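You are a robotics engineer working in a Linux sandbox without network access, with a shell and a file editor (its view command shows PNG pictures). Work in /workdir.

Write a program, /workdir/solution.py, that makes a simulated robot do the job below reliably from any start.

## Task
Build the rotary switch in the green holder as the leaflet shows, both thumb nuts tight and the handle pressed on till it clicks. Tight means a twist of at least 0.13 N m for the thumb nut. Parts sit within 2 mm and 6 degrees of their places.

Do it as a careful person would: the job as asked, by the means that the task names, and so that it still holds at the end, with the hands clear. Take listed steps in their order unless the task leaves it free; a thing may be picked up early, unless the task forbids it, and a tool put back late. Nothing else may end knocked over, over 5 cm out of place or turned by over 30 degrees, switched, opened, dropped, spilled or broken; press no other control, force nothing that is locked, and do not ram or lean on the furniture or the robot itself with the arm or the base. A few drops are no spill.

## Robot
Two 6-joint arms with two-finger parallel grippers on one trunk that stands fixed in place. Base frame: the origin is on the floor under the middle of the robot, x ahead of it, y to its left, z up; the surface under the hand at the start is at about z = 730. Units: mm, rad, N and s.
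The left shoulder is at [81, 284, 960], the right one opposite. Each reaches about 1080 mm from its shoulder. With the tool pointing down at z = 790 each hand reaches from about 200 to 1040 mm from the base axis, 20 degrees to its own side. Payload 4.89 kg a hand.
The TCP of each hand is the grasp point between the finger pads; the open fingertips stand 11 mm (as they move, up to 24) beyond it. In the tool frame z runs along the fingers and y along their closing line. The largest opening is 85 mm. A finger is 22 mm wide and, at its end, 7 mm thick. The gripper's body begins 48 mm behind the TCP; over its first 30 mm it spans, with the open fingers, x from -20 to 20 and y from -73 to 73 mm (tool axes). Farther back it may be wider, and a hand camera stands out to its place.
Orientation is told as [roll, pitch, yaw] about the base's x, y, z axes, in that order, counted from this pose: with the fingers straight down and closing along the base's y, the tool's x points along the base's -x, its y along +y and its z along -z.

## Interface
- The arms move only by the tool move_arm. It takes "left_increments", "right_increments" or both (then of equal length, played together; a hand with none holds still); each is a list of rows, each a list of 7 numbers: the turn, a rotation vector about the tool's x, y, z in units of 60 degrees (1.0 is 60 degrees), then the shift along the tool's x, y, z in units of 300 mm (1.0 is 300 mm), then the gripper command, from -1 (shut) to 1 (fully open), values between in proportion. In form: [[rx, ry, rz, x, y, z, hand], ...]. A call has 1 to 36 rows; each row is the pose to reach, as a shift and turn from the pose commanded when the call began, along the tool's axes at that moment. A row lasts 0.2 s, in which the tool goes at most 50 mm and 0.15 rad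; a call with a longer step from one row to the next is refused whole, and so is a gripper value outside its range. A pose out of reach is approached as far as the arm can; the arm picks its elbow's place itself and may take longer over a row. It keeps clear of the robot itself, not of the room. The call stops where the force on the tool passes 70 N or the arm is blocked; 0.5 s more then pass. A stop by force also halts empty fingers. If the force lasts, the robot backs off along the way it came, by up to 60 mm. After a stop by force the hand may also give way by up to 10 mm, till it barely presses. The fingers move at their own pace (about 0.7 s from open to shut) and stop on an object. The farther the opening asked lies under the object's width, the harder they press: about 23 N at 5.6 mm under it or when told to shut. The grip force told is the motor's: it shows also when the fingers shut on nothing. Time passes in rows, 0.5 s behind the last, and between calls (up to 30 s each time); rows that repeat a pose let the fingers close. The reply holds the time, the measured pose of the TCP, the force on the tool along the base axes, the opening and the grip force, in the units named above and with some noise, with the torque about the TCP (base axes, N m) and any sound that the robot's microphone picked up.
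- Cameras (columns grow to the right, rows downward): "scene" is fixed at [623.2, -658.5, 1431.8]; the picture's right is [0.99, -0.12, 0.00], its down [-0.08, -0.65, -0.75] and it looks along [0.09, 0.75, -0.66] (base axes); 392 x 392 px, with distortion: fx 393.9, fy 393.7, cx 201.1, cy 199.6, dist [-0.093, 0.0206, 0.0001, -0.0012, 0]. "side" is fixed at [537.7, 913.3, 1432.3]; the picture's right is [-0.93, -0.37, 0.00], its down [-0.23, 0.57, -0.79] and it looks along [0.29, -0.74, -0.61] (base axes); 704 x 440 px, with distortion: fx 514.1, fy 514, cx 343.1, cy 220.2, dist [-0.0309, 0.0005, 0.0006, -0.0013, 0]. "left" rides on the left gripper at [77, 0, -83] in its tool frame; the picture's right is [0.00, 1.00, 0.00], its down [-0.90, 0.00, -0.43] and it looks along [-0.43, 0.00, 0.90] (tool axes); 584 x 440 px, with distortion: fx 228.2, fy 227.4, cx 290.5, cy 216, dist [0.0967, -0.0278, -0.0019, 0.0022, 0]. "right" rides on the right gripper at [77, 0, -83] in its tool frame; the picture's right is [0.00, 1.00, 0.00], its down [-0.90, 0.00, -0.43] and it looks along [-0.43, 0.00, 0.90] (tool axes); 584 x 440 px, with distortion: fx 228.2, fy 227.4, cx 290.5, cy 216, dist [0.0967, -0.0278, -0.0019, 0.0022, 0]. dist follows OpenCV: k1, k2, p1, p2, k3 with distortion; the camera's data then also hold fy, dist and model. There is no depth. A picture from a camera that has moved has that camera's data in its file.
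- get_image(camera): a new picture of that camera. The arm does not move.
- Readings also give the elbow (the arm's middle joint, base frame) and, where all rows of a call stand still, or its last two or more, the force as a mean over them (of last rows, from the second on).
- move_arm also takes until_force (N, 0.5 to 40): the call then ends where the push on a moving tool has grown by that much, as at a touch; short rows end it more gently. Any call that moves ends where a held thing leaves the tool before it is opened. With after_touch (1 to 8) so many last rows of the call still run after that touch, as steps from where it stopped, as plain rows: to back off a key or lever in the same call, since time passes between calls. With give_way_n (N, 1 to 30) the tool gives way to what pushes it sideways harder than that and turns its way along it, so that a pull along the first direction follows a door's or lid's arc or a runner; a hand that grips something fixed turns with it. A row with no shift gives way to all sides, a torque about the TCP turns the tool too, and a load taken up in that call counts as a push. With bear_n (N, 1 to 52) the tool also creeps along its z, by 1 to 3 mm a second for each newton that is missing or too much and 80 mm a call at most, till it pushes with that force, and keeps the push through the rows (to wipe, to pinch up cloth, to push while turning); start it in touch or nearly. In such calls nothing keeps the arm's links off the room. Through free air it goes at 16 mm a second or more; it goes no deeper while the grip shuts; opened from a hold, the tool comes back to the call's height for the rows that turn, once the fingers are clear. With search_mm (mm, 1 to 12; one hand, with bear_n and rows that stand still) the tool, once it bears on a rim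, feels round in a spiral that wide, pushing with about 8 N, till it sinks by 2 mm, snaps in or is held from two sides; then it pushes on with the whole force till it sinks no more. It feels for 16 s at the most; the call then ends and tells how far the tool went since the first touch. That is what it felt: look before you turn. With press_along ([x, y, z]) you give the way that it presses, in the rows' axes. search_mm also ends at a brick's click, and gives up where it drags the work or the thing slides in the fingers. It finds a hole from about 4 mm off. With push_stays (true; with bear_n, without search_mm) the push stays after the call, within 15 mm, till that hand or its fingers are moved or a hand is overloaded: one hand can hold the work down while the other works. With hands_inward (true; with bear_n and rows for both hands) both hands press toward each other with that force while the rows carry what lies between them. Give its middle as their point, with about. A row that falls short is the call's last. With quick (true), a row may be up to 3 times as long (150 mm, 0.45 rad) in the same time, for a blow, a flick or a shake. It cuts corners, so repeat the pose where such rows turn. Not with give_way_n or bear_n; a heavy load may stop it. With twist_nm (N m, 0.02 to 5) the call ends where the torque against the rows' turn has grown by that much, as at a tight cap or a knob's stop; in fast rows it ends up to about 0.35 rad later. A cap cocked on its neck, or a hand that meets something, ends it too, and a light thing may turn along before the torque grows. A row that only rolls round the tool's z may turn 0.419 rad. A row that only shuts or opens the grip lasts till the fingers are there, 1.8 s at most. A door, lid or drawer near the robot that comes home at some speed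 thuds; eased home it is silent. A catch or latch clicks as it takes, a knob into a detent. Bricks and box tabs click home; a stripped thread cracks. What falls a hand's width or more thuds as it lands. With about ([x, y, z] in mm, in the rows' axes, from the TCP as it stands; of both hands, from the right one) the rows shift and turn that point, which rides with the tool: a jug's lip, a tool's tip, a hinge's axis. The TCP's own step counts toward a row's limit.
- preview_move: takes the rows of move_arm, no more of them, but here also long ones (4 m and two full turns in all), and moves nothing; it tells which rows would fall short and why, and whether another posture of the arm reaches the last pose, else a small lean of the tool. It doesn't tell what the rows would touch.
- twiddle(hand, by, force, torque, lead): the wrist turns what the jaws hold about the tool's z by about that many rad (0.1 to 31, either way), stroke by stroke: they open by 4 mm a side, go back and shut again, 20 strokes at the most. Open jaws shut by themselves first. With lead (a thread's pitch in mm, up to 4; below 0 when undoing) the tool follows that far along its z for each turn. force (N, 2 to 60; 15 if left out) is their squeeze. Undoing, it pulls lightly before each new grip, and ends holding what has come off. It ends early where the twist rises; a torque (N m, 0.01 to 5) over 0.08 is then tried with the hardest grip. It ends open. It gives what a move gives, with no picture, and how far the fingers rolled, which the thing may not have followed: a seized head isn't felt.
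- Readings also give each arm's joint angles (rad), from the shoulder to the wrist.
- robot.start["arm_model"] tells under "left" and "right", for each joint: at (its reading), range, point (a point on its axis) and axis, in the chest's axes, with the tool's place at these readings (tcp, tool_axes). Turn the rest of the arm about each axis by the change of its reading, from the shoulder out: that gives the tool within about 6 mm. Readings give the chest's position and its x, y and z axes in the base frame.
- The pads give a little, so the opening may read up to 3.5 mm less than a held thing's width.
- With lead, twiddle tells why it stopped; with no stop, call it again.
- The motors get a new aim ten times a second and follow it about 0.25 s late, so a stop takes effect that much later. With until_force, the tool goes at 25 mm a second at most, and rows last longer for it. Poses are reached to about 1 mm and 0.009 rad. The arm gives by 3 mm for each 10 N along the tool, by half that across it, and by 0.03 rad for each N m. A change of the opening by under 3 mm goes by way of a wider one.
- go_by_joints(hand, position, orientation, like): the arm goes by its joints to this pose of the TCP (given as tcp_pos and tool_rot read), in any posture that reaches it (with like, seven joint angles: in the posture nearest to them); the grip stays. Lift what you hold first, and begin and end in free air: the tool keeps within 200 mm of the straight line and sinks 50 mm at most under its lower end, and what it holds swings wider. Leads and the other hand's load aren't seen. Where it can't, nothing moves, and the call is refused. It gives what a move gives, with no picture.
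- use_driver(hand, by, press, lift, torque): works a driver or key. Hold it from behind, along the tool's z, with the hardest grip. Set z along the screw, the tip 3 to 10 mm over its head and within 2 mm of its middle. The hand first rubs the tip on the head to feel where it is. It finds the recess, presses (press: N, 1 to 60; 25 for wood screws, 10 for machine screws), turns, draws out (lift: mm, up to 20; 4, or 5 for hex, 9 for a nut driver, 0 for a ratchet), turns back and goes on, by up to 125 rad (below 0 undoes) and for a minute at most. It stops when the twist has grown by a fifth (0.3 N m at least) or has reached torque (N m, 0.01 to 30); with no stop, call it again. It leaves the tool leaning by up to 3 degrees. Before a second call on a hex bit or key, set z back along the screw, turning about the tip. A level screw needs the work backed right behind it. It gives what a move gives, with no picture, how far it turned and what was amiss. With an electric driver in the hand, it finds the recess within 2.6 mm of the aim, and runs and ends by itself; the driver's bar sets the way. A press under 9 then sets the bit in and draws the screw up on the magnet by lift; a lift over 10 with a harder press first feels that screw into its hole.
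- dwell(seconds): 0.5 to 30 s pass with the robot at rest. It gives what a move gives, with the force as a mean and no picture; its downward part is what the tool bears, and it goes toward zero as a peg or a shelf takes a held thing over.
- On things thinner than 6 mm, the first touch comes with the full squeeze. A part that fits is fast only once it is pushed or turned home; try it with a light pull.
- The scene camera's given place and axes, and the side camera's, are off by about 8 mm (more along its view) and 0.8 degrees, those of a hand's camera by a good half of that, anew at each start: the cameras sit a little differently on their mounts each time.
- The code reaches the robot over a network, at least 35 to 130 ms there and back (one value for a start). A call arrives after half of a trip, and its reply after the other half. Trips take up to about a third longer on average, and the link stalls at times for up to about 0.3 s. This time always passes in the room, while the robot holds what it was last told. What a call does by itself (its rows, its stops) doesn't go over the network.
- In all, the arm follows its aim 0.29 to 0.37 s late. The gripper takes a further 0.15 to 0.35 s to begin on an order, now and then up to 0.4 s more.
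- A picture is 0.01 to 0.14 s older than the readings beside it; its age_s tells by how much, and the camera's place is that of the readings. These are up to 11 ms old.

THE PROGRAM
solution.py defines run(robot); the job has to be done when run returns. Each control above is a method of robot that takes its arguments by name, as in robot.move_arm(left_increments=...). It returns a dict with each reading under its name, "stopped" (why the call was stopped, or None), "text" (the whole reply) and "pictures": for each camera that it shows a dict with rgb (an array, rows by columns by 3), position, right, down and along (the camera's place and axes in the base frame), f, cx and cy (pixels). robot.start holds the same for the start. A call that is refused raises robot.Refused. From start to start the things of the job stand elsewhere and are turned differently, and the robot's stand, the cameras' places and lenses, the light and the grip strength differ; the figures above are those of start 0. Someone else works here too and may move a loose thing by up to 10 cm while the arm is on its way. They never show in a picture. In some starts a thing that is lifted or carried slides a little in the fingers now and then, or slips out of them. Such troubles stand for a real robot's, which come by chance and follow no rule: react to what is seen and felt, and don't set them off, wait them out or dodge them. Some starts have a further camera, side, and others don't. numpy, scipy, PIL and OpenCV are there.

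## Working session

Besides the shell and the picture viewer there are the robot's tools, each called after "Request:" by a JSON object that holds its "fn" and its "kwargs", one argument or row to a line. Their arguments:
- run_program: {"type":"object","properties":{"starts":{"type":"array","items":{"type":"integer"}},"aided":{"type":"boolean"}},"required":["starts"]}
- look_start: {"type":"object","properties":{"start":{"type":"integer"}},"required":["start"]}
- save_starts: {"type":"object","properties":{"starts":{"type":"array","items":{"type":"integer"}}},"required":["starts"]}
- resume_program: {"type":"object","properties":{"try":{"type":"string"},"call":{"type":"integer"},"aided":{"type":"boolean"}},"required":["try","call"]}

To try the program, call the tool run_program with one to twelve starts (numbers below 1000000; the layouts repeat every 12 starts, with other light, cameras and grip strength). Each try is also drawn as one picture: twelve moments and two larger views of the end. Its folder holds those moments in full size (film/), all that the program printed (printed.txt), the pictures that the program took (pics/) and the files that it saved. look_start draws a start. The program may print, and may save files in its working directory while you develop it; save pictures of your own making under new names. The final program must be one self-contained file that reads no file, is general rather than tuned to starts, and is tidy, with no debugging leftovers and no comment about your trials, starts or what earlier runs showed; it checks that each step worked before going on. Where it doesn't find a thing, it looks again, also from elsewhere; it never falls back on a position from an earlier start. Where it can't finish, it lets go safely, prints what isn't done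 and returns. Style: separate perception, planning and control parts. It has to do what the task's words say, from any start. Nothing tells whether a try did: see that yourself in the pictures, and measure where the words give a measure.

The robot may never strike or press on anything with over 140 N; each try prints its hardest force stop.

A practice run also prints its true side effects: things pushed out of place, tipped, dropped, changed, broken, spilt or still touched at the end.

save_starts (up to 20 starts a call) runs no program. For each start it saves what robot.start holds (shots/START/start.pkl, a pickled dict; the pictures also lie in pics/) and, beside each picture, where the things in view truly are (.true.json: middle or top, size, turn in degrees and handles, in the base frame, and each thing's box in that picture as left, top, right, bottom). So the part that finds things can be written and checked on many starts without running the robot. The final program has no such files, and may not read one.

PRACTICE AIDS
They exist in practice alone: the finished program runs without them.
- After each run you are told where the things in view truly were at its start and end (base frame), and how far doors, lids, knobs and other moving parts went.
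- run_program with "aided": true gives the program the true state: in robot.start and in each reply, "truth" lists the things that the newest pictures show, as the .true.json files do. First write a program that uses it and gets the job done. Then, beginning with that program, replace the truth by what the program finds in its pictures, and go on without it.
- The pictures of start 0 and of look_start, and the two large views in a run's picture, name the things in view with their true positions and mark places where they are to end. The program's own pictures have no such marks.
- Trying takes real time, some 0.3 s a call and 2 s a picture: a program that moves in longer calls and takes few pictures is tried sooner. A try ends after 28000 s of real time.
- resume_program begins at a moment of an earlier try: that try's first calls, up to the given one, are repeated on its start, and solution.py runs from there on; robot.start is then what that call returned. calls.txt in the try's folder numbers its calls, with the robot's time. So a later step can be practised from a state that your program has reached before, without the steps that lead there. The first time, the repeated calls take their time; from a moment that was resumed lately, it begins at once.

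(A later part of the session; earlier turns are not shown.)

View /workdir/tmp/a.png

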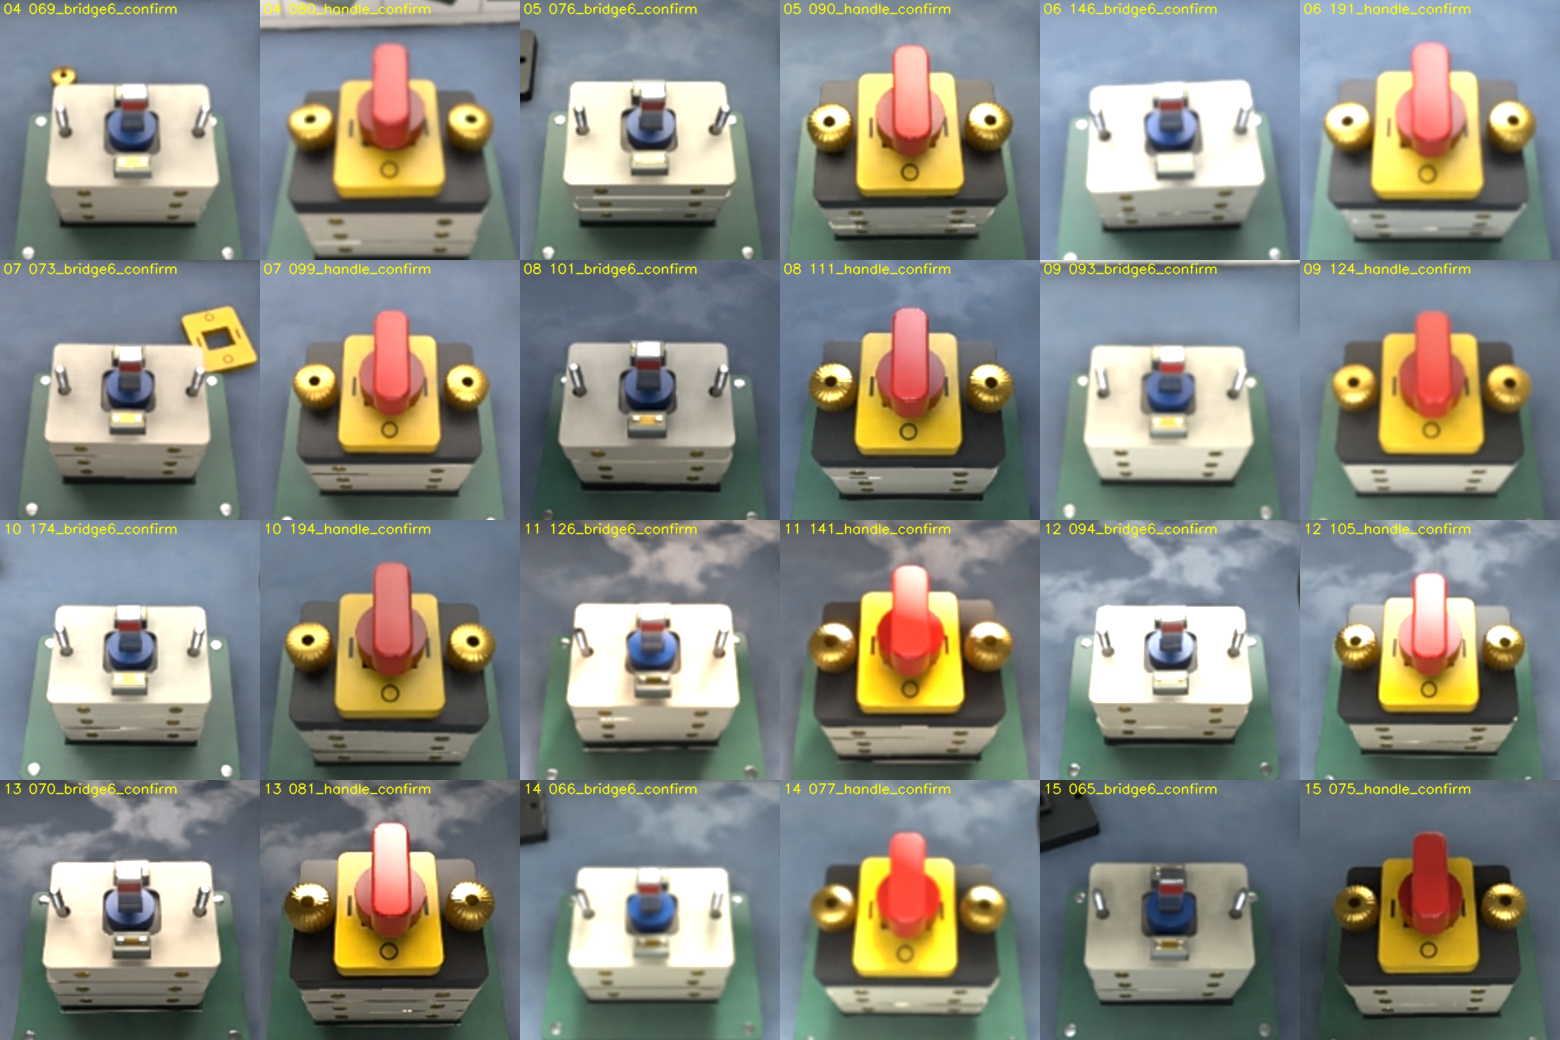

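```bash
cd /workdir/dev; cat lg.sh; ./lg.sh 030_start11008 "STEP deck 2" 44 | cut -c1-230; echo; ./lg.sh 030_start11011 "STEP thumb nut 1" 30 | cut -c1-200
```

```text
#!/bin/bash
# lg.sh run pattern nlines [occurrence]
awk -v p="$2" -v k="${4:-1}" '$0~p{c++} c>=k' /workdir/runs/$1*/log.txt | grep -v -E "/settle|^\S+ \S+      [a-z ]+ \[.* yaw" | sed -E 's/ T \[[^]]*\]//; s/; the commanded pose is now the measured one//; s/ +/ /g; s/\[ /[/g' | cut -c1-${W:-200} | head -$3
[212 546] STEP deck 2 cpu 77
[212 546] TAKE deck [875.9 302. 737.5] yaw 117 tilt 0 sc 0.71 left w 56.0 open 78 lean [-0. -0.] cost 0.9 cpu 77
[213 554] r park/travel 30 p [420.1 -469.1 1051.7] F [-0.7 -0.3 0.1] gap 85.4 0.1 
[214 555] r park/travel 5 p [420.3 -469. 1051.6] F [-0.3 0.1 0.1] gap 85.4 0.0 
[215 563] l _take/travel 30 p [880. 298.7 860.5] F [0. -0.3 -0.6] gap 78.5 0.1 
[216 565] l _take/travel 6 p [882.9 298.6 791.1] F [0.6 -0.4 -0.7] gap 78.5 0.2 
[217 565] LOOK 051_deck2_look_at
[217 565] SEEN ('deck', '[-0.14 -0.26 -0. ] [0. -0. 0.09]', 0.75)
[220 570] l _take/feel 3 {'until_force': 6} p [868. 304.4 754.7] F [-0.3 -0.3 0.3] gap 78.5 0.1 
[225 576] l grasp/set_gap 1 p [875.1 302.2 758.3] F [0.3 0.3 -0.5] gap 56.1 40.9 
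[226 577] l _bring/shift 3 p [875.3 301.3 772.5] F [0.3 0.1 -0.8] gap 56.1 40.3 
[227 584] l _bring/travel 27 p [786. -45.3 869.6] F [-0.1 0.3 -0.9] gap 56.1 40.5 
[229 586] l _line_up/feel 3 {'until_force': 6} p [791.5 -44.4 863.2] F [0.5 0.3 -0.7] gap 56.1 40.8 
[231 588] over [-0. -0.06 62.7 ]
[232 591] l _sink/feel 4 {'until_force': 6} p [790.7 -44.3 805.4] F [0.6 0.1 1.8] gap 56.1 40.7 stopped in row 3 (left hand): force
[232 591] over [0.2 0.54 4.2 ]
[232 591] over [0.2 0.54 4.2 ]
[233 592] l _sink/feel 3 {'until_force': 6} p [790.7 -44.3 805.3] F [-0.3 0.3 1.7] gap 56.1 40.0 stopped in row 3 (left hand): force
[233 592] over [0.2 0.48 4.1 ]
[233 592] over [0.2 0.48 4.1 ]
[234 594] l _sink/feel 3 {'until_force': 6} p [790.8 -44.2 805. ] F [0.3 -0.5 0.3] gap 56.1 40.7 stopped in row 3 (left hand): force
[234 594] over [0.13 0.44 3.8 ]
[234 594] over [0.13 0.44 3.8 ]
[235 597] l _draw_out/draw_up 13 p [790.3 -44.7 864.9] F [0.1 0. -0.8] gap 56.1 40.9 
[236 598] l _line_up/feel 3 {'until_force': 6} p [790.3 -44.7 864.6] F [0.9 0.1 -0.1] gap 56.1 41.0 
[242 604] over [0.34 -0.11 62.1 ]
[243 607] l _sink/feel 4 {'until_force': 6} p [791.3 -45.7 805. ] F [-1.3 0.3 0.7] gap 56.1 41.4 stopped in row 3 (left hand): force
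[243 607] over [0.54 -0.92 3.8 ]
[243 607] over [0.54 -0.92 3.8 ]
[244 608] l _sink/feel 3 {'until_force': 6} p [791.1 -45.5 804.9] F [0.5 0. -0.9] gap 56.1 40.9 stopped in row 3 (left hand): force
[244 608] over [0.45 -0.75 3.7 ]
[244 608] over [0.45 -0.75 3.7 ]
[245 610] l _sink/feel 3 {'until_force': 6} p [791.1 -45.5 804.9] F [-0.3 0.4 1.4] gap 56.1 40.6 stopped in row 2 (left hand): force
[245 610] over [0.45 -0.75 3.7 ]
[245 610] over [0.45 -0.75 3.7 ]
[245 610] TROUBLE the deck 2 does not go into its seat
[245 610] RECOVER
[246 613] l _draw_out/draw_up 13 p [790.3 -45.2 869.2] F [0.2 1.1 -0.9] gap 56.1 40.7 
[246 613] PUT [540.7 -45.3 730. ] yaw 90 tilt 0 False
[247 619] l _put_down/travel 25 p [588.2 -46.8 787.1] F [-0.3 -0.7 -0.9] gap 56.1 40.8 
[248 622] l _put_down/travel 11 p [540.5 -47.2 784.2] F [0.8 0.1 -0.4] gap 56.1 40.6 
[249 624] l _put_down/feel 3 {'until_force': 4} p [541.1 -48.2 761.9] F [-0.8 0.7 0.9] gap 56.1 40.8 stopped in row 1 (left hand): force
[250 625] l let_go/set_gap 1 p [541.1 -48.1 760.9] F [-0.4 -0.4 0.2] gap 70.3 0.1 
[251 627] l _put_down/shift 4 p [542.2 -47.9 783.3] F [0.1 0.6 -0.7] gap 70.3 0.0 

[613 1623] STEP thumb nut 1 cpu 332
[613 1623] TAKE thumb nut [796.9 -227.6 736. ] yaw 1 tilt 0 sc 0.64 right w 17.2 open 39 lean [0. 0.] cost 0.7 cpu 332
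[614 1630] l park/travel 30 p [445.8 436. 1043.5] F [-0.5 -0.2 0.3] gap 85.4 0.0 
[615 1632] l park/travel 8 p [419.8 466.6 1047.7] F [-0.2 0.2 0.8] gap 85.4 0.0 
[616 1640] r _take/travel 30 p [796.3 -227.3 828.6] F [0.3 0.8 -1.3] gap 39.2 0.0 
[617 1642] r _take/travel 4 p [798.2 -226.1 790.1] F [0. 0.2 0.2] gap 39.2 0.0 
[618 1642] LOOK 129_thumbnut1_look_at
[618 1642] SEEN ('thumb nut', '[0.09 0.06 -0. ] [0. 0. 0.91]', 0.63)
[620 1645] r _take/feel 3 {'until_force': 6} p [796.2 -227.2 757.1] F [-0.2 1. -0.3] gap 39.2 0.0 
[623 1649] r grasp/set_gap 1 p [796.1 -227.3 755.2] F [-0.3 0.5 -0.6] gap 16.7 42.8 
[624 1650] r _bring/shift 3 p [795.2 -227.7 769.1] F [-0.6 -0.1 -0.3] gap 16.7 43.2 
[625 1657] r _bring/travel 30 p [789.4 -24.5 864.3] F [-0.2 0.1 0.4] gap 16.7 42.4 
[627 1660] r _line_up/feel 3 {'until_force': 6} p [790.5 -27.3 849.9] F [0.5 0.4 1.2] gap 16.3 42.5 
[634 1666] TROUBLE the right hand cannot settle on its place
[634 1666] RECOVER
[635 1668] r draw_up/ease 2 p [790.9 -25.9 849.7] F [-1.4 -3.6 12.9] gap 16.3 42.7 
[636 1669] r draw_up/ease 2 p [790.9 -25.9 849.7] F [-2.1 -1.9 13.6] gap 16.3 42.6 
[637 1670] r draw_up/ease 2 p [790.8 -26. 849.7] F [0.8 -1.9 12.2] gap 16.3 43.5 
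[638 1671] r draw_up/ease 2 p [790.9 -25.9 849.7] F [-2.2 -2.8 13.9] gap 16.3 43.0 
[639 1673] r _draw_out/draw_up 5 p [791.5 -26.5 860.5] F [-0.9 -0.2 -0.1] gap 16.3 43.0 
[639 1673] PUT [600.2 -15. 730. ] yaw 90 tilt 0 False
[640 1678] r _put_down/travel 19 p [599.1 -15.1 780.4] F [0.3 0.2 -1. ] gap 16.3 42.9 
[641 1679] r _put_down/feel 3 {'until_force': 4} p [600.2 -14.7 760.8] F [0.3 -0.7 0.3] gap 16.3 42.9 stopped in row 1 (right hand): force
[642 1681] r let_go/set_gap 1 p [600.3 -14.4 759.9] F [-0.2 -0.1 -0.1] gap 31.6 0.0 
[643 1682] r _put_down/shift 4 p [599.8 -15.4 785.6] F [-0.7 -0.2 0.3] gap 31.6 0.0 
[644 1688] r view/travel 25 p [604.1 2.6 857.1] F [0.5 -0.1 -0.1] gap 85.1 0.0 
[645 1692] r view/travel 14 p [603.7 6.7 786.8] F [-0.2 -0.4 -0.5] gap 85.1 0.0 
[646 1692] LOOK 130_thumbnut1_examine
[647 1698] r view/travel 24 p [578.5 -8. 787.8] F [0. -0.5 1.1] gap 85.1 0.0 
[648 1698] LOOK 131_thumbnut1_examine
```

```bash
cd /workdir/src; cat g_control.py
```

```text
# ======================================================================================
# Control
# ======================================================================================

class Trouble(Exception):
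    """Something did not go as planned. If a part was lost by it, dropped is that part where it was last held."""

    def __init__(self, message, dropped=None):
        super().__init__(message)
        self.dropped = dropped


class Blocked(Trouble):
    """Something keeps the held part from its seat."""


class Arm:
    """One arm with its gripper and camera. Goals are poses of the TCP in the base frame."""

    ROW_SHIFT = 40.0
    ROW_TURN = 0.14
    ROWS_PER_CALL = 30
    TURN_PER_CALL = 2.6

    def __init__(self, robot, side):
        self.robot, self.side = robot, side
        self.readings = dict(robot.start)
        self.kinematics = Kinematics(robot.start['arm_model'][side], np.array(robot.start['chest position']))
        self.mount = CameraMount(side)
        self.aim = self.pose            # the pose last commanded
        self.opening = FULL_GAP         # the opening to command
        self.load = None                # the Thing in the fingers, in the tool frame
        self.load_width = 0.0
        self.clicked = False            # whether something has latched since the last grasp

    def _reading(self, name):
        return np.array(self.readings[f'{self.side}_{name}'], float)

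    @property
    def pose(self):
        return Pose(self._reading('tcp_pos'),
                    Rotation.from_euler('xyz', self._reading('tool_rot')).as_matrix() @ FINGERS_DOWN)

    @property
    def gap(self):
        return float(self._reading('finger_gap'))

    @property
    def force(self):
        return self._reading('wrist_force')

    @property
    def load_pose(self):
        return self.pose @ self.load.pose

    @property
    def hold(self):
        return Hold(self.load.pose.inverse(), self.load_width)

    @property
    def fingertips(self):
        return self.pose.apply([(0, side * (self.gap / 2 + 5), fingertip(self.gap)) for side in SIDES])

    @property
    def span(self):
        """The gap that the fingers have or are about to have."""
        return self.load_width if self.load else self.opening

    def _call(self, control, **arguments):
        try:
            reply = control(**arguments)
        except self.robot.Refused as refusal:
            raise Trouble(f'a move was refused: {refusal}') from refusal
        self.readings.update(reply)
        return reply

    def _send(self, poses, **options):
        """One call of move_arm through the given poses. Returns why it was stopped, or None."""
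        grip = float(np.clip(2 * self.opening / FULL_GAP - 1, -1, 1))
        steps = [self.aim.inverse() @ pose for pose in poses]
        rows = [[*map(float, turn_vector(s.R) / (np.pi / 3)), *map(float, s.p / 300), grip] for s in steps]
        reply = self._call(self.robot.move_arm, **{f'{self.side}_increments': rows}, **options)
        self.aim = self.pose if reply['stopped'] or 'bear_n' in options else poses[-1]
        self.clicked |= bool(re.search('heard:.*(snap|click)', reply['text']))
        if self.load and (self.gap < self.load_width - 4 or 'left the tool' in (reply['stopped'] or '')):
            lost, self.load = Thing(self.load.shape, self.load_pose), None
            raise Trouble(f'the {lost.shape.name} left the fingers', lost)
        return reply['stopped']

    def _line(self, start, goal, row_shift):
        """Poses from start to goal, a row apart."""
        yaws = [self.kinematics.unwound_yaw(p) for p in (start, goal)]
        return line_of_poses(start, goal, yaws, row_shift, self.ROW_TURN)

    def move(self, *goals, rest=2, row_shift=ROW_SHIFT, **options):
        """Goes through the goals in straight lines. Returns why it was stopped, or None."""
        miss = self.aim.inverse() @ self.pose
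        if norm(miss.p) > 7 or norm(turn_vector(miss.R)) > 0.03:
            self.aim = self.pose
        poses = []
        for goal in goals:
            poses += self._line(poses[-1] if poses else self.aim, goal, row_shift)
        while poses:
            turns = [norm(turn_vector(self.aim.R.T @ p.R)) for p in poses[:self.ROWS_PER_CALL]]
            count = next((i for i, angle in enumerate(turns) if angle > self.TURN_PER_CALL), len(turns))
            batch, poses = poses[:count], poses[count:]
            stopped = self._send(batch + ([] if poses else batch[-1:] * rest), **options)
            if stopped:
                return stopped
        return None

    def go(self, *goals, **options):
        """Like move, for ways that should be free."""
        stopped = self.move(*goals, **options)
        if stopped or norm(self.pose.p - goals[-1].p) > 12:
            raise Trouble(f'the {self.side} hand did not get through ({stopped or "it fell short"})')

    def shift(self, by):
        """A slow, straight move out of a tight place."""
        self.go(self.aim.shifted(by), row_shift=14.0)

    def ease(self):
        """Yields to any sideways push."""
        for _ in range(4):
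            if norm(self.force[:2]) > 2:
                self._send([self.aim.shifted(self.force * (0.12, 0.12, 0))] * 2)

    def draw_up(self, by):
        """Lifts something off what guides it without taking that along."""
        self.ease()
        self.go(self.aim.raised(by), row_shift=6.0)

    def feel(self, by, force):
        """Moves until it meets the force. Returns whether it did."""
        return bool(self.move(self.aim.shifted(by), until_force=force))

    def settle(self, goal, tolerance=0.35, point=(0.0, 0.0, 0.0)):
        """Repeats small corrections until a point of the tool frame is where the goal puts it."""
        for attempt in range(8):
            error = goal.apply(point) - self.pose.apply(point)
            if norm(error) > 12 or norm(self.force) > 15:
                raise Trouble(f'the {self.side} hand cannot settle on its place')
            if norm(error[:2]) < tolerance + 0.06 * attempt and -0.8 < error[2] < 1.2:
                return
            self._send([Pose(self.aim.p + error * (1.0 if norm(error) > 2 else 0.6), goal.R)])

    def search_downward(self, width, force):
        """Feels round in a spiral for the way down."""
        down = [float(v) for v in self.aim.R.T @ -UP]
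        self._send([self.aim] * 3, bear_n=force, search_mm=width, press_along=down)

    def roll_to(self, goal, opening, row_turn=0.4, **options):
        """Sets the fingers, then rolls round the tool's axis. Returns why it was stopped, or None."""
        self.opening = opening
        angle = (self.aim.inverse() @ goal).yaw
        angles = np.linspace(-angle, 0, int(np.ceil(abs(angle) / row_turn)) + 1)
        return self._send([goal @ Pose(R=about_z(a)) for a in angles], **options)

    def twiddle(self, angle, torque):
        """Gives a nut one stroke and ends open. Returns whether it resisted with the torque."""
        reply = self._call(self.robot.twiddle, hand=self.side, by=angle, torque=torque, lead=NUT_PITCH)
        self.aim, self.opening = self.pose, self.gap
        if reply['stopped'] and 'twist' not in reply['stopped']:
            raise Trouble(f'the nut could not be turned: {reply["stopped"]}')
        return 'torque asked' in (reply['stopped'] or '')

    def set_gap(self, gap):
        """Opens or shuts the fingers and waits for them. Returns the gap that they reach."""
        self.opening = gap
        self._send([self.aim])
        return self.gap

    def grasp(self, shape, place, width, excess):
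        """Shuts the fingers on a part that is expected at this place in the tool frame.

        If they stop more than the excess over its width, it has jammed askew between them.
        """
        if not max(width - 3.5, 3.0) < self.set_gap(0) < width + excess:
            raise Trouble(f'the fingers shut to {self.gap} mm on the {shape.name}')
        self.load, self.load_width, self.clicked = Thing(shape, place), width, False

    def let_go(self, gap):
        self.load = None
        self.set_gap(min(gap, FULL_GAP))

    def look(self):
        picture = self.robot.get_image(camera=self.side)['pictures'][self.side]
        return View(picture, self.mount, self.gap)


class Team:
    """Both arms: one works while the other stays parked."""

    def __init__(self, robot):
        self.arms = {side: Arm(robot, side) for side in PARKING}
        self.arm = self.arms['left']
        self.bench = None

    @property
    def obstacles(self):
        return self.bench.obstacles() if self.bench else np.zeros((0, 3))

    def work_at(self, bench):
        self.bench = bench
        for arm in self.arms.values():
            arm.kinematics.keep_out = bench.holder.pose.p + bench.NEIGHBOURS

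    def use(self, side):
        if side != self.arm.side:
            self.park()
            self.arm = self.arms[side]
        return self.arm

    def park(self):
        self.arm.opening = FULL_GAP
        self.travel(PARKING[self.arm.side])

    def travel(self, goal):
        """Takes the working hand to the goal, over and round all that is known."""
        arm, obstacles = self.arm, self.obstacles
        for floor in (CARRYING_HEIGHT,) if arm.load else (CLEAR_HEIGHT, CARRYING_HEIGHT + 7):
            poses = route(arm.kinematics, arm.aim, goal, arm.span, obstacles, floor, arm.load)
            if poses:
                return arm.go(poses[0], *poses, poses[-1], goal, rest=3)
        raise Trouble(f'the {arm.side} hand has no clear way')

    def view(self, target, distance, yaw=0.0, slant=(0.0, -0.35), floor=CLEAR_HEIGHT):
        """A picture of the target by the working hand, or None if that cannot get there."""
        pose = viewing_pose(self.arm.kinematics, target, distance, self.obstacles, yaw, slant, floor)
        if pose is None:
            return None
        self.arm.opening = FULL_GAP
        self.travel(pose)
        return self.arm.look()

    def view_again(self, earlier):
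        """A new picture from where an earlier one was taken."""
        self.use(earlier.mount.side).opening = FULL_GAP
        self.travel(earlier.tool)
        view = self.arm.look()
        view.earlier = earlier
        return view

    def turn_to(self, place):
        """Changes hands if the place lies well on the other one's side. Returns the arm's heading toward it."""
        if abs(place[1]) > 130:
            self.use('left' if place[1] > 0 else 'right')
        return self.arm.kinematics.heading(Pose(place, FINGERS_DOWN))
```

```bash
cd /workdir/src; cat a_head.py c_kit.py
```

```text
"""Builds the rotary switch in the green holder, step by step as the leaflet shows.

Sections: geometry, the kit (shapes and steps), perception, planning, control, the job.
Lengths are in mm, angles in rad, forces in N; poses are in the base frame unless named otherwise.
"""
import re
from dataclasses import dataclass
from functools import cached_property
from itertools import islice, product

import cv2
import numpy as np
from scipy.spatial.transform import Rotation


# ======================================================================================
# The hand and the kit
# ======================================================================================

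TABLE = 730.0
FULL_GAP = 85.0
CAMERA_TILT = np.arctan2(0.43, 0.9028)
CAMERA_IN_TOOL = Pose((76.9, 0.0, -82.75), np.array([[0, -np.cos(CAMERA_TILT), -np.sin(CAMERA_TILT)],
                                                     [1, 0, 0],
                                                     [0, -np.sin(CAMERA_TILT), np.cos(CAMERA_TILT)]]))


def fingertip(gap):
    """How far the fingertips stand beyond the TCP: they swing on links as the gripper shuts."""
    return np.sqrt(57.5 ** 2 - (37 - (85.4 - gap) / 2) ** 2) - 33


FINGER_BOXES = 5


def hand_boxes(gap):
    """The hand as boxes (low corner, high corner) in the tool frame; each has a mirror image in y."""
    half, tip = gap / 2, fingertip(gap)
    return np.array([
        [(-11, half, tip - 5), (11, half + 7, tip)],
        [(-11, half, tip - 38), (11, half + 13, tip - 5)],
        [(-14, half, tip - 58), (14, half + 31, tip - 38)],
        [(-19.5, 7, -48), (19.5, half + 19, tip - 37)],
        [(-20, 0, -107), (20, 62 + half * 0.28, -48)],
        [(-58, 0, -150), (40, 40, -85)],
        [(40, 0, -130), (98, 28, -78)],
        [(-60, 0, -310), (60, 60, -150)]], float)


@dataclass(frozen=True)
class Prism:
    """An upright block or, if hollow, a recess. Its plan is a rounded rectangle or (radius None) an ellipse."""
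    size: tuple
    span: tuple
    radius: float | None = 0.0
    at: tuple = (0.0, 0.0)
    hollow: bool = False
    trust: tuple = (1.0, 0.3, 0.6)      # how well its top edge, foot and flanks show in pictures

    @property
    def corners(self):
        """Those of the plan, if they are sharp."""
        if self.radius is None or self.radius > 1:
            return []
        return [self.at + (np.array(self.size) / 2 - 0.25 * self.radius) * signs for signs in product(SIDES, SIDES)]

    def outline(self, spacing):
        """Points round the plan and their outward normals."""
        half = np.array(self.size) / 2
        if self.radius is None:
            angles = np.linspace(0, 2 * np.pi, max(8, int(np.pi * half.sum() / spacing)), endpoint=False)
            circle = np.c_[np.cos(angles), np.sin(angles)]
            return circle * half + self.at, unit(circle / half)
        points, normals = [], []
        for quadrant in range(4):
            a, b = half[::-1] if quadrant % 2 else half
            straight = b - max(self.radius, 0.7)
            along = np.linspace(-straight, straight, max(2, int(2 * straight / spacing) + 1))
            count = int(self.radius * QUARTER / spacing)
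            angles = (np.arange(count) + 0.5) / max(count, 1) * QUARTER
            arc = np.c_[np.cos(angles), np.sin(angles)]
            flat = about_z(quadrant * QUARTER)[:2, :2].T
            points += [np.c_[np.full(len(along), a), along] @ flat, ((a, b) + (arc - 1) * self.radius) @ flat]
            normals += [np.tile(flat[0], (len(along), 1)), arc @ flat]
        return np.concatenate(points) + self.at, np.concatenate(normals)

    def grid(self, step):
        """Points over the top."""
        x, y = (np.arange(-int(s / 2 / step), int(s / 2 / step) + 1) * step + c for s, c in zip(self.size, self.at))
        points = np.array([(a, b, self.span[1]) for a, b in product(x, y)])
        return points[self.covers(points)]

    def covers(self, points, margin=0.0):
        """Which points lie within the plan, grown by the margin."""
        x, y = np.abs(points[..., 0] - self.at[0]), np.abs(points[..., 1] - self.at[1])
        a, b = (max(size / 2 + margin, 0.01) for size in self.size)
        if self.radius is None:
            return (x / a) ** 2 + (y / b) ** 2 <= 1
        r = self.radius
        return np.maximum(x - a + r, 0) ** 2 + np.maximum(y - b + r, 0) ** 2 <= r * r


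def recess(size, span, radius=0.0, at=(0.0, 0.0), floor=0.0, rim=1.0):
    return Prism(size, span, radius, at, True, (rim, floor, 0.0))


def mark(size, z, radius=0.0, at=(0.0, 0.0), trust=1.0):
    """Something flat on a face, which shows by its outline only."""
    return Prism(size, (z - 0.01, z), radius, at, True, (trust, 0.0, 0.0))


class Shape:
    """A thing as prisms in its own frame, whose origin is the middle of its underside.

    Its tips are the turns (about x and y, in degrees) with which it may come to rest after a fall.
    Its anchor is the point by whose colour it is then spotted.
    """

    def __init__(self, name, colour, prisms, symmetry=np.pi, tips=(), anchor=None):
        self.name, self.colour, self.prisms, self.symmetry = name, colour, prisms, symmetry
        self.attitudes = [turn(np.radians([x, y, 0])) for x, y in ((0, 0), *tips)]
        self.blocks = [p for p in prisms if not p.hollow]
        self.height = max(p.span[1] for p in self.blocks)
        self.radius = max(norm(p.outline(1.0)[0]).max() for p in self.blocks)
        self.spacing = float(np.clip(self.radius / 16, 0.9, 3.0))
        rims = [(p, *p.outline(self.spacing), z, trust) for p in prisms
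                for z, trust in zip(p.span[::-1], p.trust) if trust]
        self.rim_points = np.concatenate([np.c_[xy, np.full(len(xy), z)] for _, xy, _, z, _ in rims])
        self.rim_tangents = np.concatenate([np.c_[-n[:, 1], n[:, 0], np.zeros(len(n))] for _, _, n, _, _ in rims])
        self.rim_trust = np.concatenate([np.full(len(xy), trust) for _, xy, _, _, trust in rims])
        self.flanks = [(p, p.outline(0.4)[0]) for p in self.blocks if p.trust[2]]
        self.levels = np.unique([z for p in prisms for z in p.span] + list(np.arange(4.0, self.height, 4.0)))
        self.skin = self._skin()
        self.box = np.array([self.skin.min(0), self.skin.max(0)])
        self.middle = self.box.mean(0)
        self.size = self.box[1] - self.box[0]
        self.anchor = self.middle if anchor is None else np.array(anchor, float)
        self.face = self._face()
        self.girdle = self.skin[np.abs(self.skin[:, 2] - self.anchor[2]) < 4] * (0.8, 0.8, 0) + self.anchor * UP

    @property
    def is_plate(self):
        return self.radius > 25

    def resting_poses(self, place):
        """Its pose in each attitude, with its anchor over the place and its lowest point level with it."""
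        return [Pose(place - (*(axes @ self.anchor)[:2], (self.skin @ axes[2]).min()), axes)
                for axes in self.attitudes]

    def _skin(self):
        """Points over the outside, for keeping clear of it."""
        rings = []
        for block in self.blocks:
            outline = block.outline(3.0)[0]
            for z in np.linspace(*block.span, 2 + int(np.diff(block.span)[0] / (8 if self.is_plate else 4))):
                rings.append(np.c_[outline, np.full(len(outline), z)])
            rings.append(block.grid(8.0))
        return np.concatenate(rings)

    def _face(self):
        """Points on the first block's top, away from edges, where its colour shows."""
        block = self.prisms[0]
        top = block.grid(self.spacing * 1.3)
        keep = block.covers(top, -1.0)
        for other in self.prisms[1:]:
            if other.span[1] >= block.span[1] > other.span[0] - 0.1 and other.span[1] - other.span[0] > 0.1:
                keep &= ~other.covers(top, 1.0)
        return top[keep]

    def solid(self, points, margin=0.0):
        inside = np.zeros(points.shape[:-1], bool)
        for prism in self.prisms:
            grow = -margin if prism.hollow else margin
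            within = (points[..., 2] > prism.span[0]) & (points[..., 2] < prism.span[1]) & prism.covers(points, grow)
            inside = inside & ~within if prism.hollow else inside | within
        return inside

    def hides(self, points, eye, margin=-0.15):
        """Which points this shape hides from the eye; all in its own frame."""
        rays, steepness = unit(eye - points), unit(eye - self.middle)[2]
        levels = np.r_[self.levels - 0.05 * np.sign(steepness), self.levels + 0.4 * np.sign(steepness)]
        lengths = (levels - points[:, 2:]) / np.where(np.abs(rays[:, 2:]) < 1e-3, 1e-3, rays[:, 2:])
        if abs(steepness) < 0.6:
            lengths = np.c_[lengths, np.tile(0.4 * 1.6 ** np.arange(9), (len(points), 1))]
        ahead = (lengths > 0.12) & (lengths < norm(eye - points)[:, None])
        return (self.solid(points[:, None] + lengths[..., None] * rays[:, None], margin) & ahead).any(1)

    def edges(self, eye, up):
        """Points on the edges that show from the eye, their tangents and how far each is trusted."""
        points, tangents, trust = [self.rim_points], [self.rim_tangents], [self.rim_trust]
        for block, outline in self.flanks:
            to_middle, to_outline = np.array(block.at) - eye[:2], outline - eye[:2]
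            bearing = np.arctan2(to_outline @ (-to_middle[1], to_middle[0]), to_outline @ to_middle)
            lines = [] if block.covers(eye, 2.0) else outline[[bearing.argmin(), bearing.argmax()]]
            z = np.arange(block.span[0] + 1.5, block.span[1] - 1, self.spacing * (1.5 if up[2] > 0.8 else 1.0))
            for line in block.corners if up[2] < 0.8 and block.corners else lines:
                points.append(np.c_[np.tile(line, (len(z), 1)), z])
                tangents.append(np.tile(UP, (len(z), 1)))
                trust.append(np.full(len(z), block.trust[2]))
        points, tangents, trust = map(np.concatenate, (points, tangents, trust))
        if up[2] < 0.8:
            trust = np.where(points @ up > (self.skin @ up).min() + 1.5, 1.0, 0.3)
        seen = ~self.hides(points, eye)
        return points[seen], tangents[seen], trust[seen]


@dataclass(eq=False)
class Thing:
    """A shape at a pose, with how strongly the pictures speak for it."""
    shape: Shape
    pose: Pose
    score: float = 1.0

    @property
    def skin(self):
        return self.pose.apply(self.shape.skin)

    @property
    def middle(self):
        return self.pose.apply(self.shape.middle)

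    @property
    def footing(self):
        """The point under its anchor that is level with its lowest point."""
        return np.array([*self.pose.apply(self.shape.anchor)[:2], self.skin[:, 2].min()])

    @property
    def heading(self):
        """The direction of the more level of its x and y axes."""
        axis = self.pose.R[:, np.abs(self.pose.R[2, :2]).argmin()]
        return np.arctan2(axis[1], axis[0])

    @property
    def is_upright(self):
        """Whether it stands as the kit was laid out: on the table or, for the spindle, at the height of its stand."""
        level = TABLE + (SPINDLE_IN_STAND.p[2] if self.shape is SPINDLE else 0.0)
        return self.pose.tilt < 0.01 and abs(self.pose.p[2] - level) < 0.1

    def in_line_with(self, seat):
        """Whether it is in the seat or on the straight way down into it."""
        askew = wrap(self.pose.yaw - seat.yaw, self.shape.symmetry) if self.shape.symmetry else 0.0
        return distance_between(self.pose, seat) < 3.5 and self.pose.tilt < 0.3 and abs(askew) < 0.25

    def is_seated_in(self, seat):
        """Its height tells: the parts under it have some play sideways."""
        return self.in_line_with(seat) and self.pose.tilt < 0.1 and abs(self.pose.p[2] - seat.p[2]) < 2.2

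    def hides(self, points, eye, margin):
        return self.shape.hides(self.pose.local(points), self.pose.local(eye), margin)

    def covers(self, points, margin=0.0):
        """Which points lie within its plan."""
        if self.pose.tilt > 0.5:
            return norm((np.asarray(points)[..., None, :] - self.skin)[..., :2]).min(-1) < margin + 4
        return np.any([block.covers(self.pose.local(points), margin) for block in self.shape.blocks], 0)


ROD_OFFSET = 31.0
BRIDGE_OFFSET = 19.0


def rod_holes(height):
    return [recess((6.1, 6.1), (0, height), None, (s * ROD_OFFSET, 0), floor=0.02) for s in SIDES]


def cam(name, colour, size):
    return Shape(name, colour, [Prism(size, (0, 10.8), None), recess((10.6, 7.6), (0, 10.8), floor=0.02)],
                 tips=[(90, 0) if size[0] > size[1] else (0, 90)])


def screws(at, z):
    return [mark((6.4, 6.4), z + 0.8, None, (x * at[0], y * at[1]), 0.4) for x in SIDES for y in SIDES]


LEAFLET = Shape('leaflet', 'ivory', [Prism((297, 420), (0, 1), at=(148.5, 0), trust=(1, 0, 0))])
LEAFLET_AXES = turn((0, -np.pi / 3, 0))
HOLDER = Shape('holder', 'green', [Prism((124.5, 99.8), (0, 17.8), 5, trust=(1, 0.1, 0.3)),
                                   recess((77, 57), (10, 17.8), floor=0.3), *screws((54.5, 43), 17.8)])
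STAND = Shape('spindle stand', 'green', [Prism((55, 45), (0, 21.8), 5), *screws((19.5, 15.5), 21.8)])
LEANING = ((12, 0), (25, 0), (0, 10), (0, 20))
OVERTURNED = ((90, 0), (0, 90), (180, 0))
SPINDLE = Shape('spindle', 'red', [Prism((10, 7), (0, 87.5), trust=(0.5, 0.02, 1.0)),
                                   Prism((10, 7), (80.3, 84.8), trust=(0.3, 0.3, 0.0))],
                tips=((90, 0), (78, 0), (102, 0), (0, 90)), anchor=(0, 0, 82.5))
REAR_PLATE = Shape('rear plate', 'black', [
    Prism((76, 56), (0, 17.8), 4), recess((10.6, 7.5), (8, 17.8)),
    *[Prism((4.6, 4.6), (17.8, 80.5), None, (s * ROD_OFFSET, 0), trust=(0.2, 0, 0.7)) for s in SIDES]], tips=LEANING)
UNDERSIDE = recess((32, 51), (0, 7), floor=0.02, rim=0.0)
DECK = Shape('deck', 'ivory', [
    Prism((75.8, 56), (0, 14.9), 3.6), *rod_holes(14.9), UNDERSIDE,
    *[recess((17, 10), (10.5, 14.9), at=(0, s * BRIDGE_OFFSET)) for s in SIDES],
    recess((26, 24.2), (10.5, 14.9), 4), recess((14.8, 12), (7, 10.5), 2, floor=0.02)], tips=LEANING + OVERTURNED)
FRONT_PLATE = Shape('front plate', 'black', [
    Prism((76, 55.8), (0, 10.9), 4), *rod_holes(10.9), UNDERSIDE,
    Prism((19.6, 16.8), (10.9, 17), trust=(0.7, 0.2, 0.3)), recess((14, 11), (7, 17), 2, floor=0.02)],
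    tips=LEANING + OVERTURNED)
MARKING_PLATE = Shape('marking plate', 'yellow', [Prism((40, 52), (0, 7.8), 4), recess((21, 18), (0, 7.8))],
                      tips=((15, 0), (30, 0), (0, 20), (0, 36)))
RED_CAM = cam('red cam', 'red', (23.8, 17))
YELLOW_CAM = cam('yellow cam', 'yellow', (19, 21.8))
BLUE_CAM = cam('blue cam', 'blue', (21.8, 20))
BRIDGE = Shape('bridge', 'contact', [Prism((15.7, 9), (0, 10.6), 1), mark((13.4, 4.6), 11.3, trust=0.8),
                                     *[mark((3.6, 3.6), 11.6, None, (s * 4.8, 0), 0.3) for s in SIDES]],
               tips=OVERTURNED)
NUT = Shape('thumb nut', 'brass', [Prism((17.2, 17.2), (3.5, 12), None), mark((5, 5), 12.7, None),
                                   Prism((12.6, 12.6), (0, 3.5), None, trust=(0, 0.1, 0.3)),
                                   mark((5, 5), -0.1, None)], 0, tips=((90, 0), (180, 0)))
HANDLE = Shape('handle', 'red', [Prism((37, 11.2), (9.3, 25), 3.5, trust=(1, 0.2, 0.6)),
                                 Prism((25.7, 25.7), (0, 9.3), None, trust=(0.6, 0.3, 0.6))],
               tips=((112, 0), (180, 0), (0, 90)))

SPINDLE_IN_STAND = Pose((0, 0, 4))


@dataclass(frozen=True)
class Grip:
    """How the fingers take a part."""
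    along: str              # the part's axis along which they close
    width: float
    tip: float              # height of the fingertips over its underside
    offset: float = 0.0     # of the fingers from its middle, across the closing line
    pivot: float = 10.0     # how far behind the fingertips a pitched hand keeps that offset

    def hold(self, pitch=0.0):
        """The tool's pose in the part's frame, with the fingers pitched about the closing line."""
        yaw = QUARTER if self.along == 'x' else 0.0
        across = about_z(yaw)[:, 0]
        axes = tool_axes(yaw, across[:2] * pitch)
        tips = across * (self.offset + self.pivot * np.sin(pitch)) + UP * (self.tip + 11 * abs(np.sin(pitch)))
        return Pose(tips - axes[:, 2] * fingertip(self.width), axes)


FITTING_GRIPS = {       # these leave the fingers room where the part goes
    REAR_PLATE: [Grip('y', 56, 9.5, pivot=52)],
    SPINDLE: [Grip('x', 10, 66)],
    DECK: [Grip('y', 56, 8.5)],
    RED_CAM: [Grip('y', 17, 5, pivot=25)],
    YELLOW_CAM: [Grip('x', 19, 5, pivot=25), Grip('y', 21.8, 5, pivot=25)],
    BLUE_CAM: [Grip('y', 20, 5, pivot=25)],
    BRIDGE: [Grip('x', 16, 5, -6.5), Grip('x', 16, 5, 6.5)],
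    FRONT_PLATE: [Grip('y', 56, 3)],
    NUT: [Grip('y', 17.2, 1.8)],
    MARKING_PLATE: [Grip('y', 52, 2)],
    HANDLE: [Grip('y', 13.0, 11.5)]}


def shifting_grips(shape):
    """Grips that will do for moving a part to another place on the table."""
    if shape in (REAR_PLATE, NUT):
        return FITTING_GRIPS[shape]
    if shape is HANDLE:
        return [*FITTING_GRIPS[shape], Grip('x', 37.5, 13)]
    block = shape.blocks[0]
    tip = max(2.0, block.span[0] + 2, block.span[1] - 12)
    return [Grip('y', block.size[1], tip), Grip('x', block.size[0], tip)]


@dataclass(frozen=True)
class Step:
    """One part of the leaflet. Its seat is in the holder's frame, whose x runs along the line of the rods."""
    name: str
    shape: Shape
    seat: Pose
    entry: float        # the height of its underside at which it first meets the others

    @property
    def end(self):
        """Its place in the finished switch: a nut runs on down from its seat."""
        return self.seat.at_height(PLATE_TOP) if self.shape is NUT else self.seat

    @property
    def waiting_height(self):
        """Where it is held for a last look before it goes down."""
        return (self.entry if self.shape in (REAR_PLATE, SPINDLE) else SPINDLE_TOP) + 9


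SPINDLE_TOP = 103.0
ROD_TOP = 91.0
PLATE_TOP = 84.0
THREAD_START = 88.5         # a nut's underside when it rests on the rod's end
NUT_PITCH = 0.8


def leaflet_steps():
    def step(name, shape, entry, x=0.0, y=0.0, z=0.0, yaw=0.0):
        return Step(name, shape, Pose.upright(x, y, z, yaw), entry)

    steps = [step('rear plate', REAR_PLATE, HOLDER.height, z=10), step('spindle', SPINDLE, 28, z=15)]
    for level, shape in enumerate((RED_CAM, YELLOW_CAM, BLUE_CAM)):
        z = 28 + 15 * level
        steps += [step(f'deck {level + 1}', DECK, SPINDLE_TOP, z=z), step(shape.name, shape, SPINDLE_TOP, z=z + 10.5)]
        steps += [step(f'bridge {2 * level + n + 1}', BRIDGE, z + 15, y=side * BRIDGE_OFFSET, z=z + 10.5)
                  for n, side in enumerate(SIDES)]
    steps.append(step('front plate', FRONT_PLATE, SPINDLE_TOP, z=73))
    steps += [step(f'thumb nut {n + 1}', NUT, ROD_TOP, x=side * ROD_OFFSET, z=THREAD_START)
              for n, side in enumerate(SIDES)]
    return steps + [step('marking plate', MARKING_PLATE, SPINDLE_TOP, z=PLATE_TOP),
                    step('handle', HANDLE, SPINDLE_TOP, z=93, yaw=QUARTER)]
```

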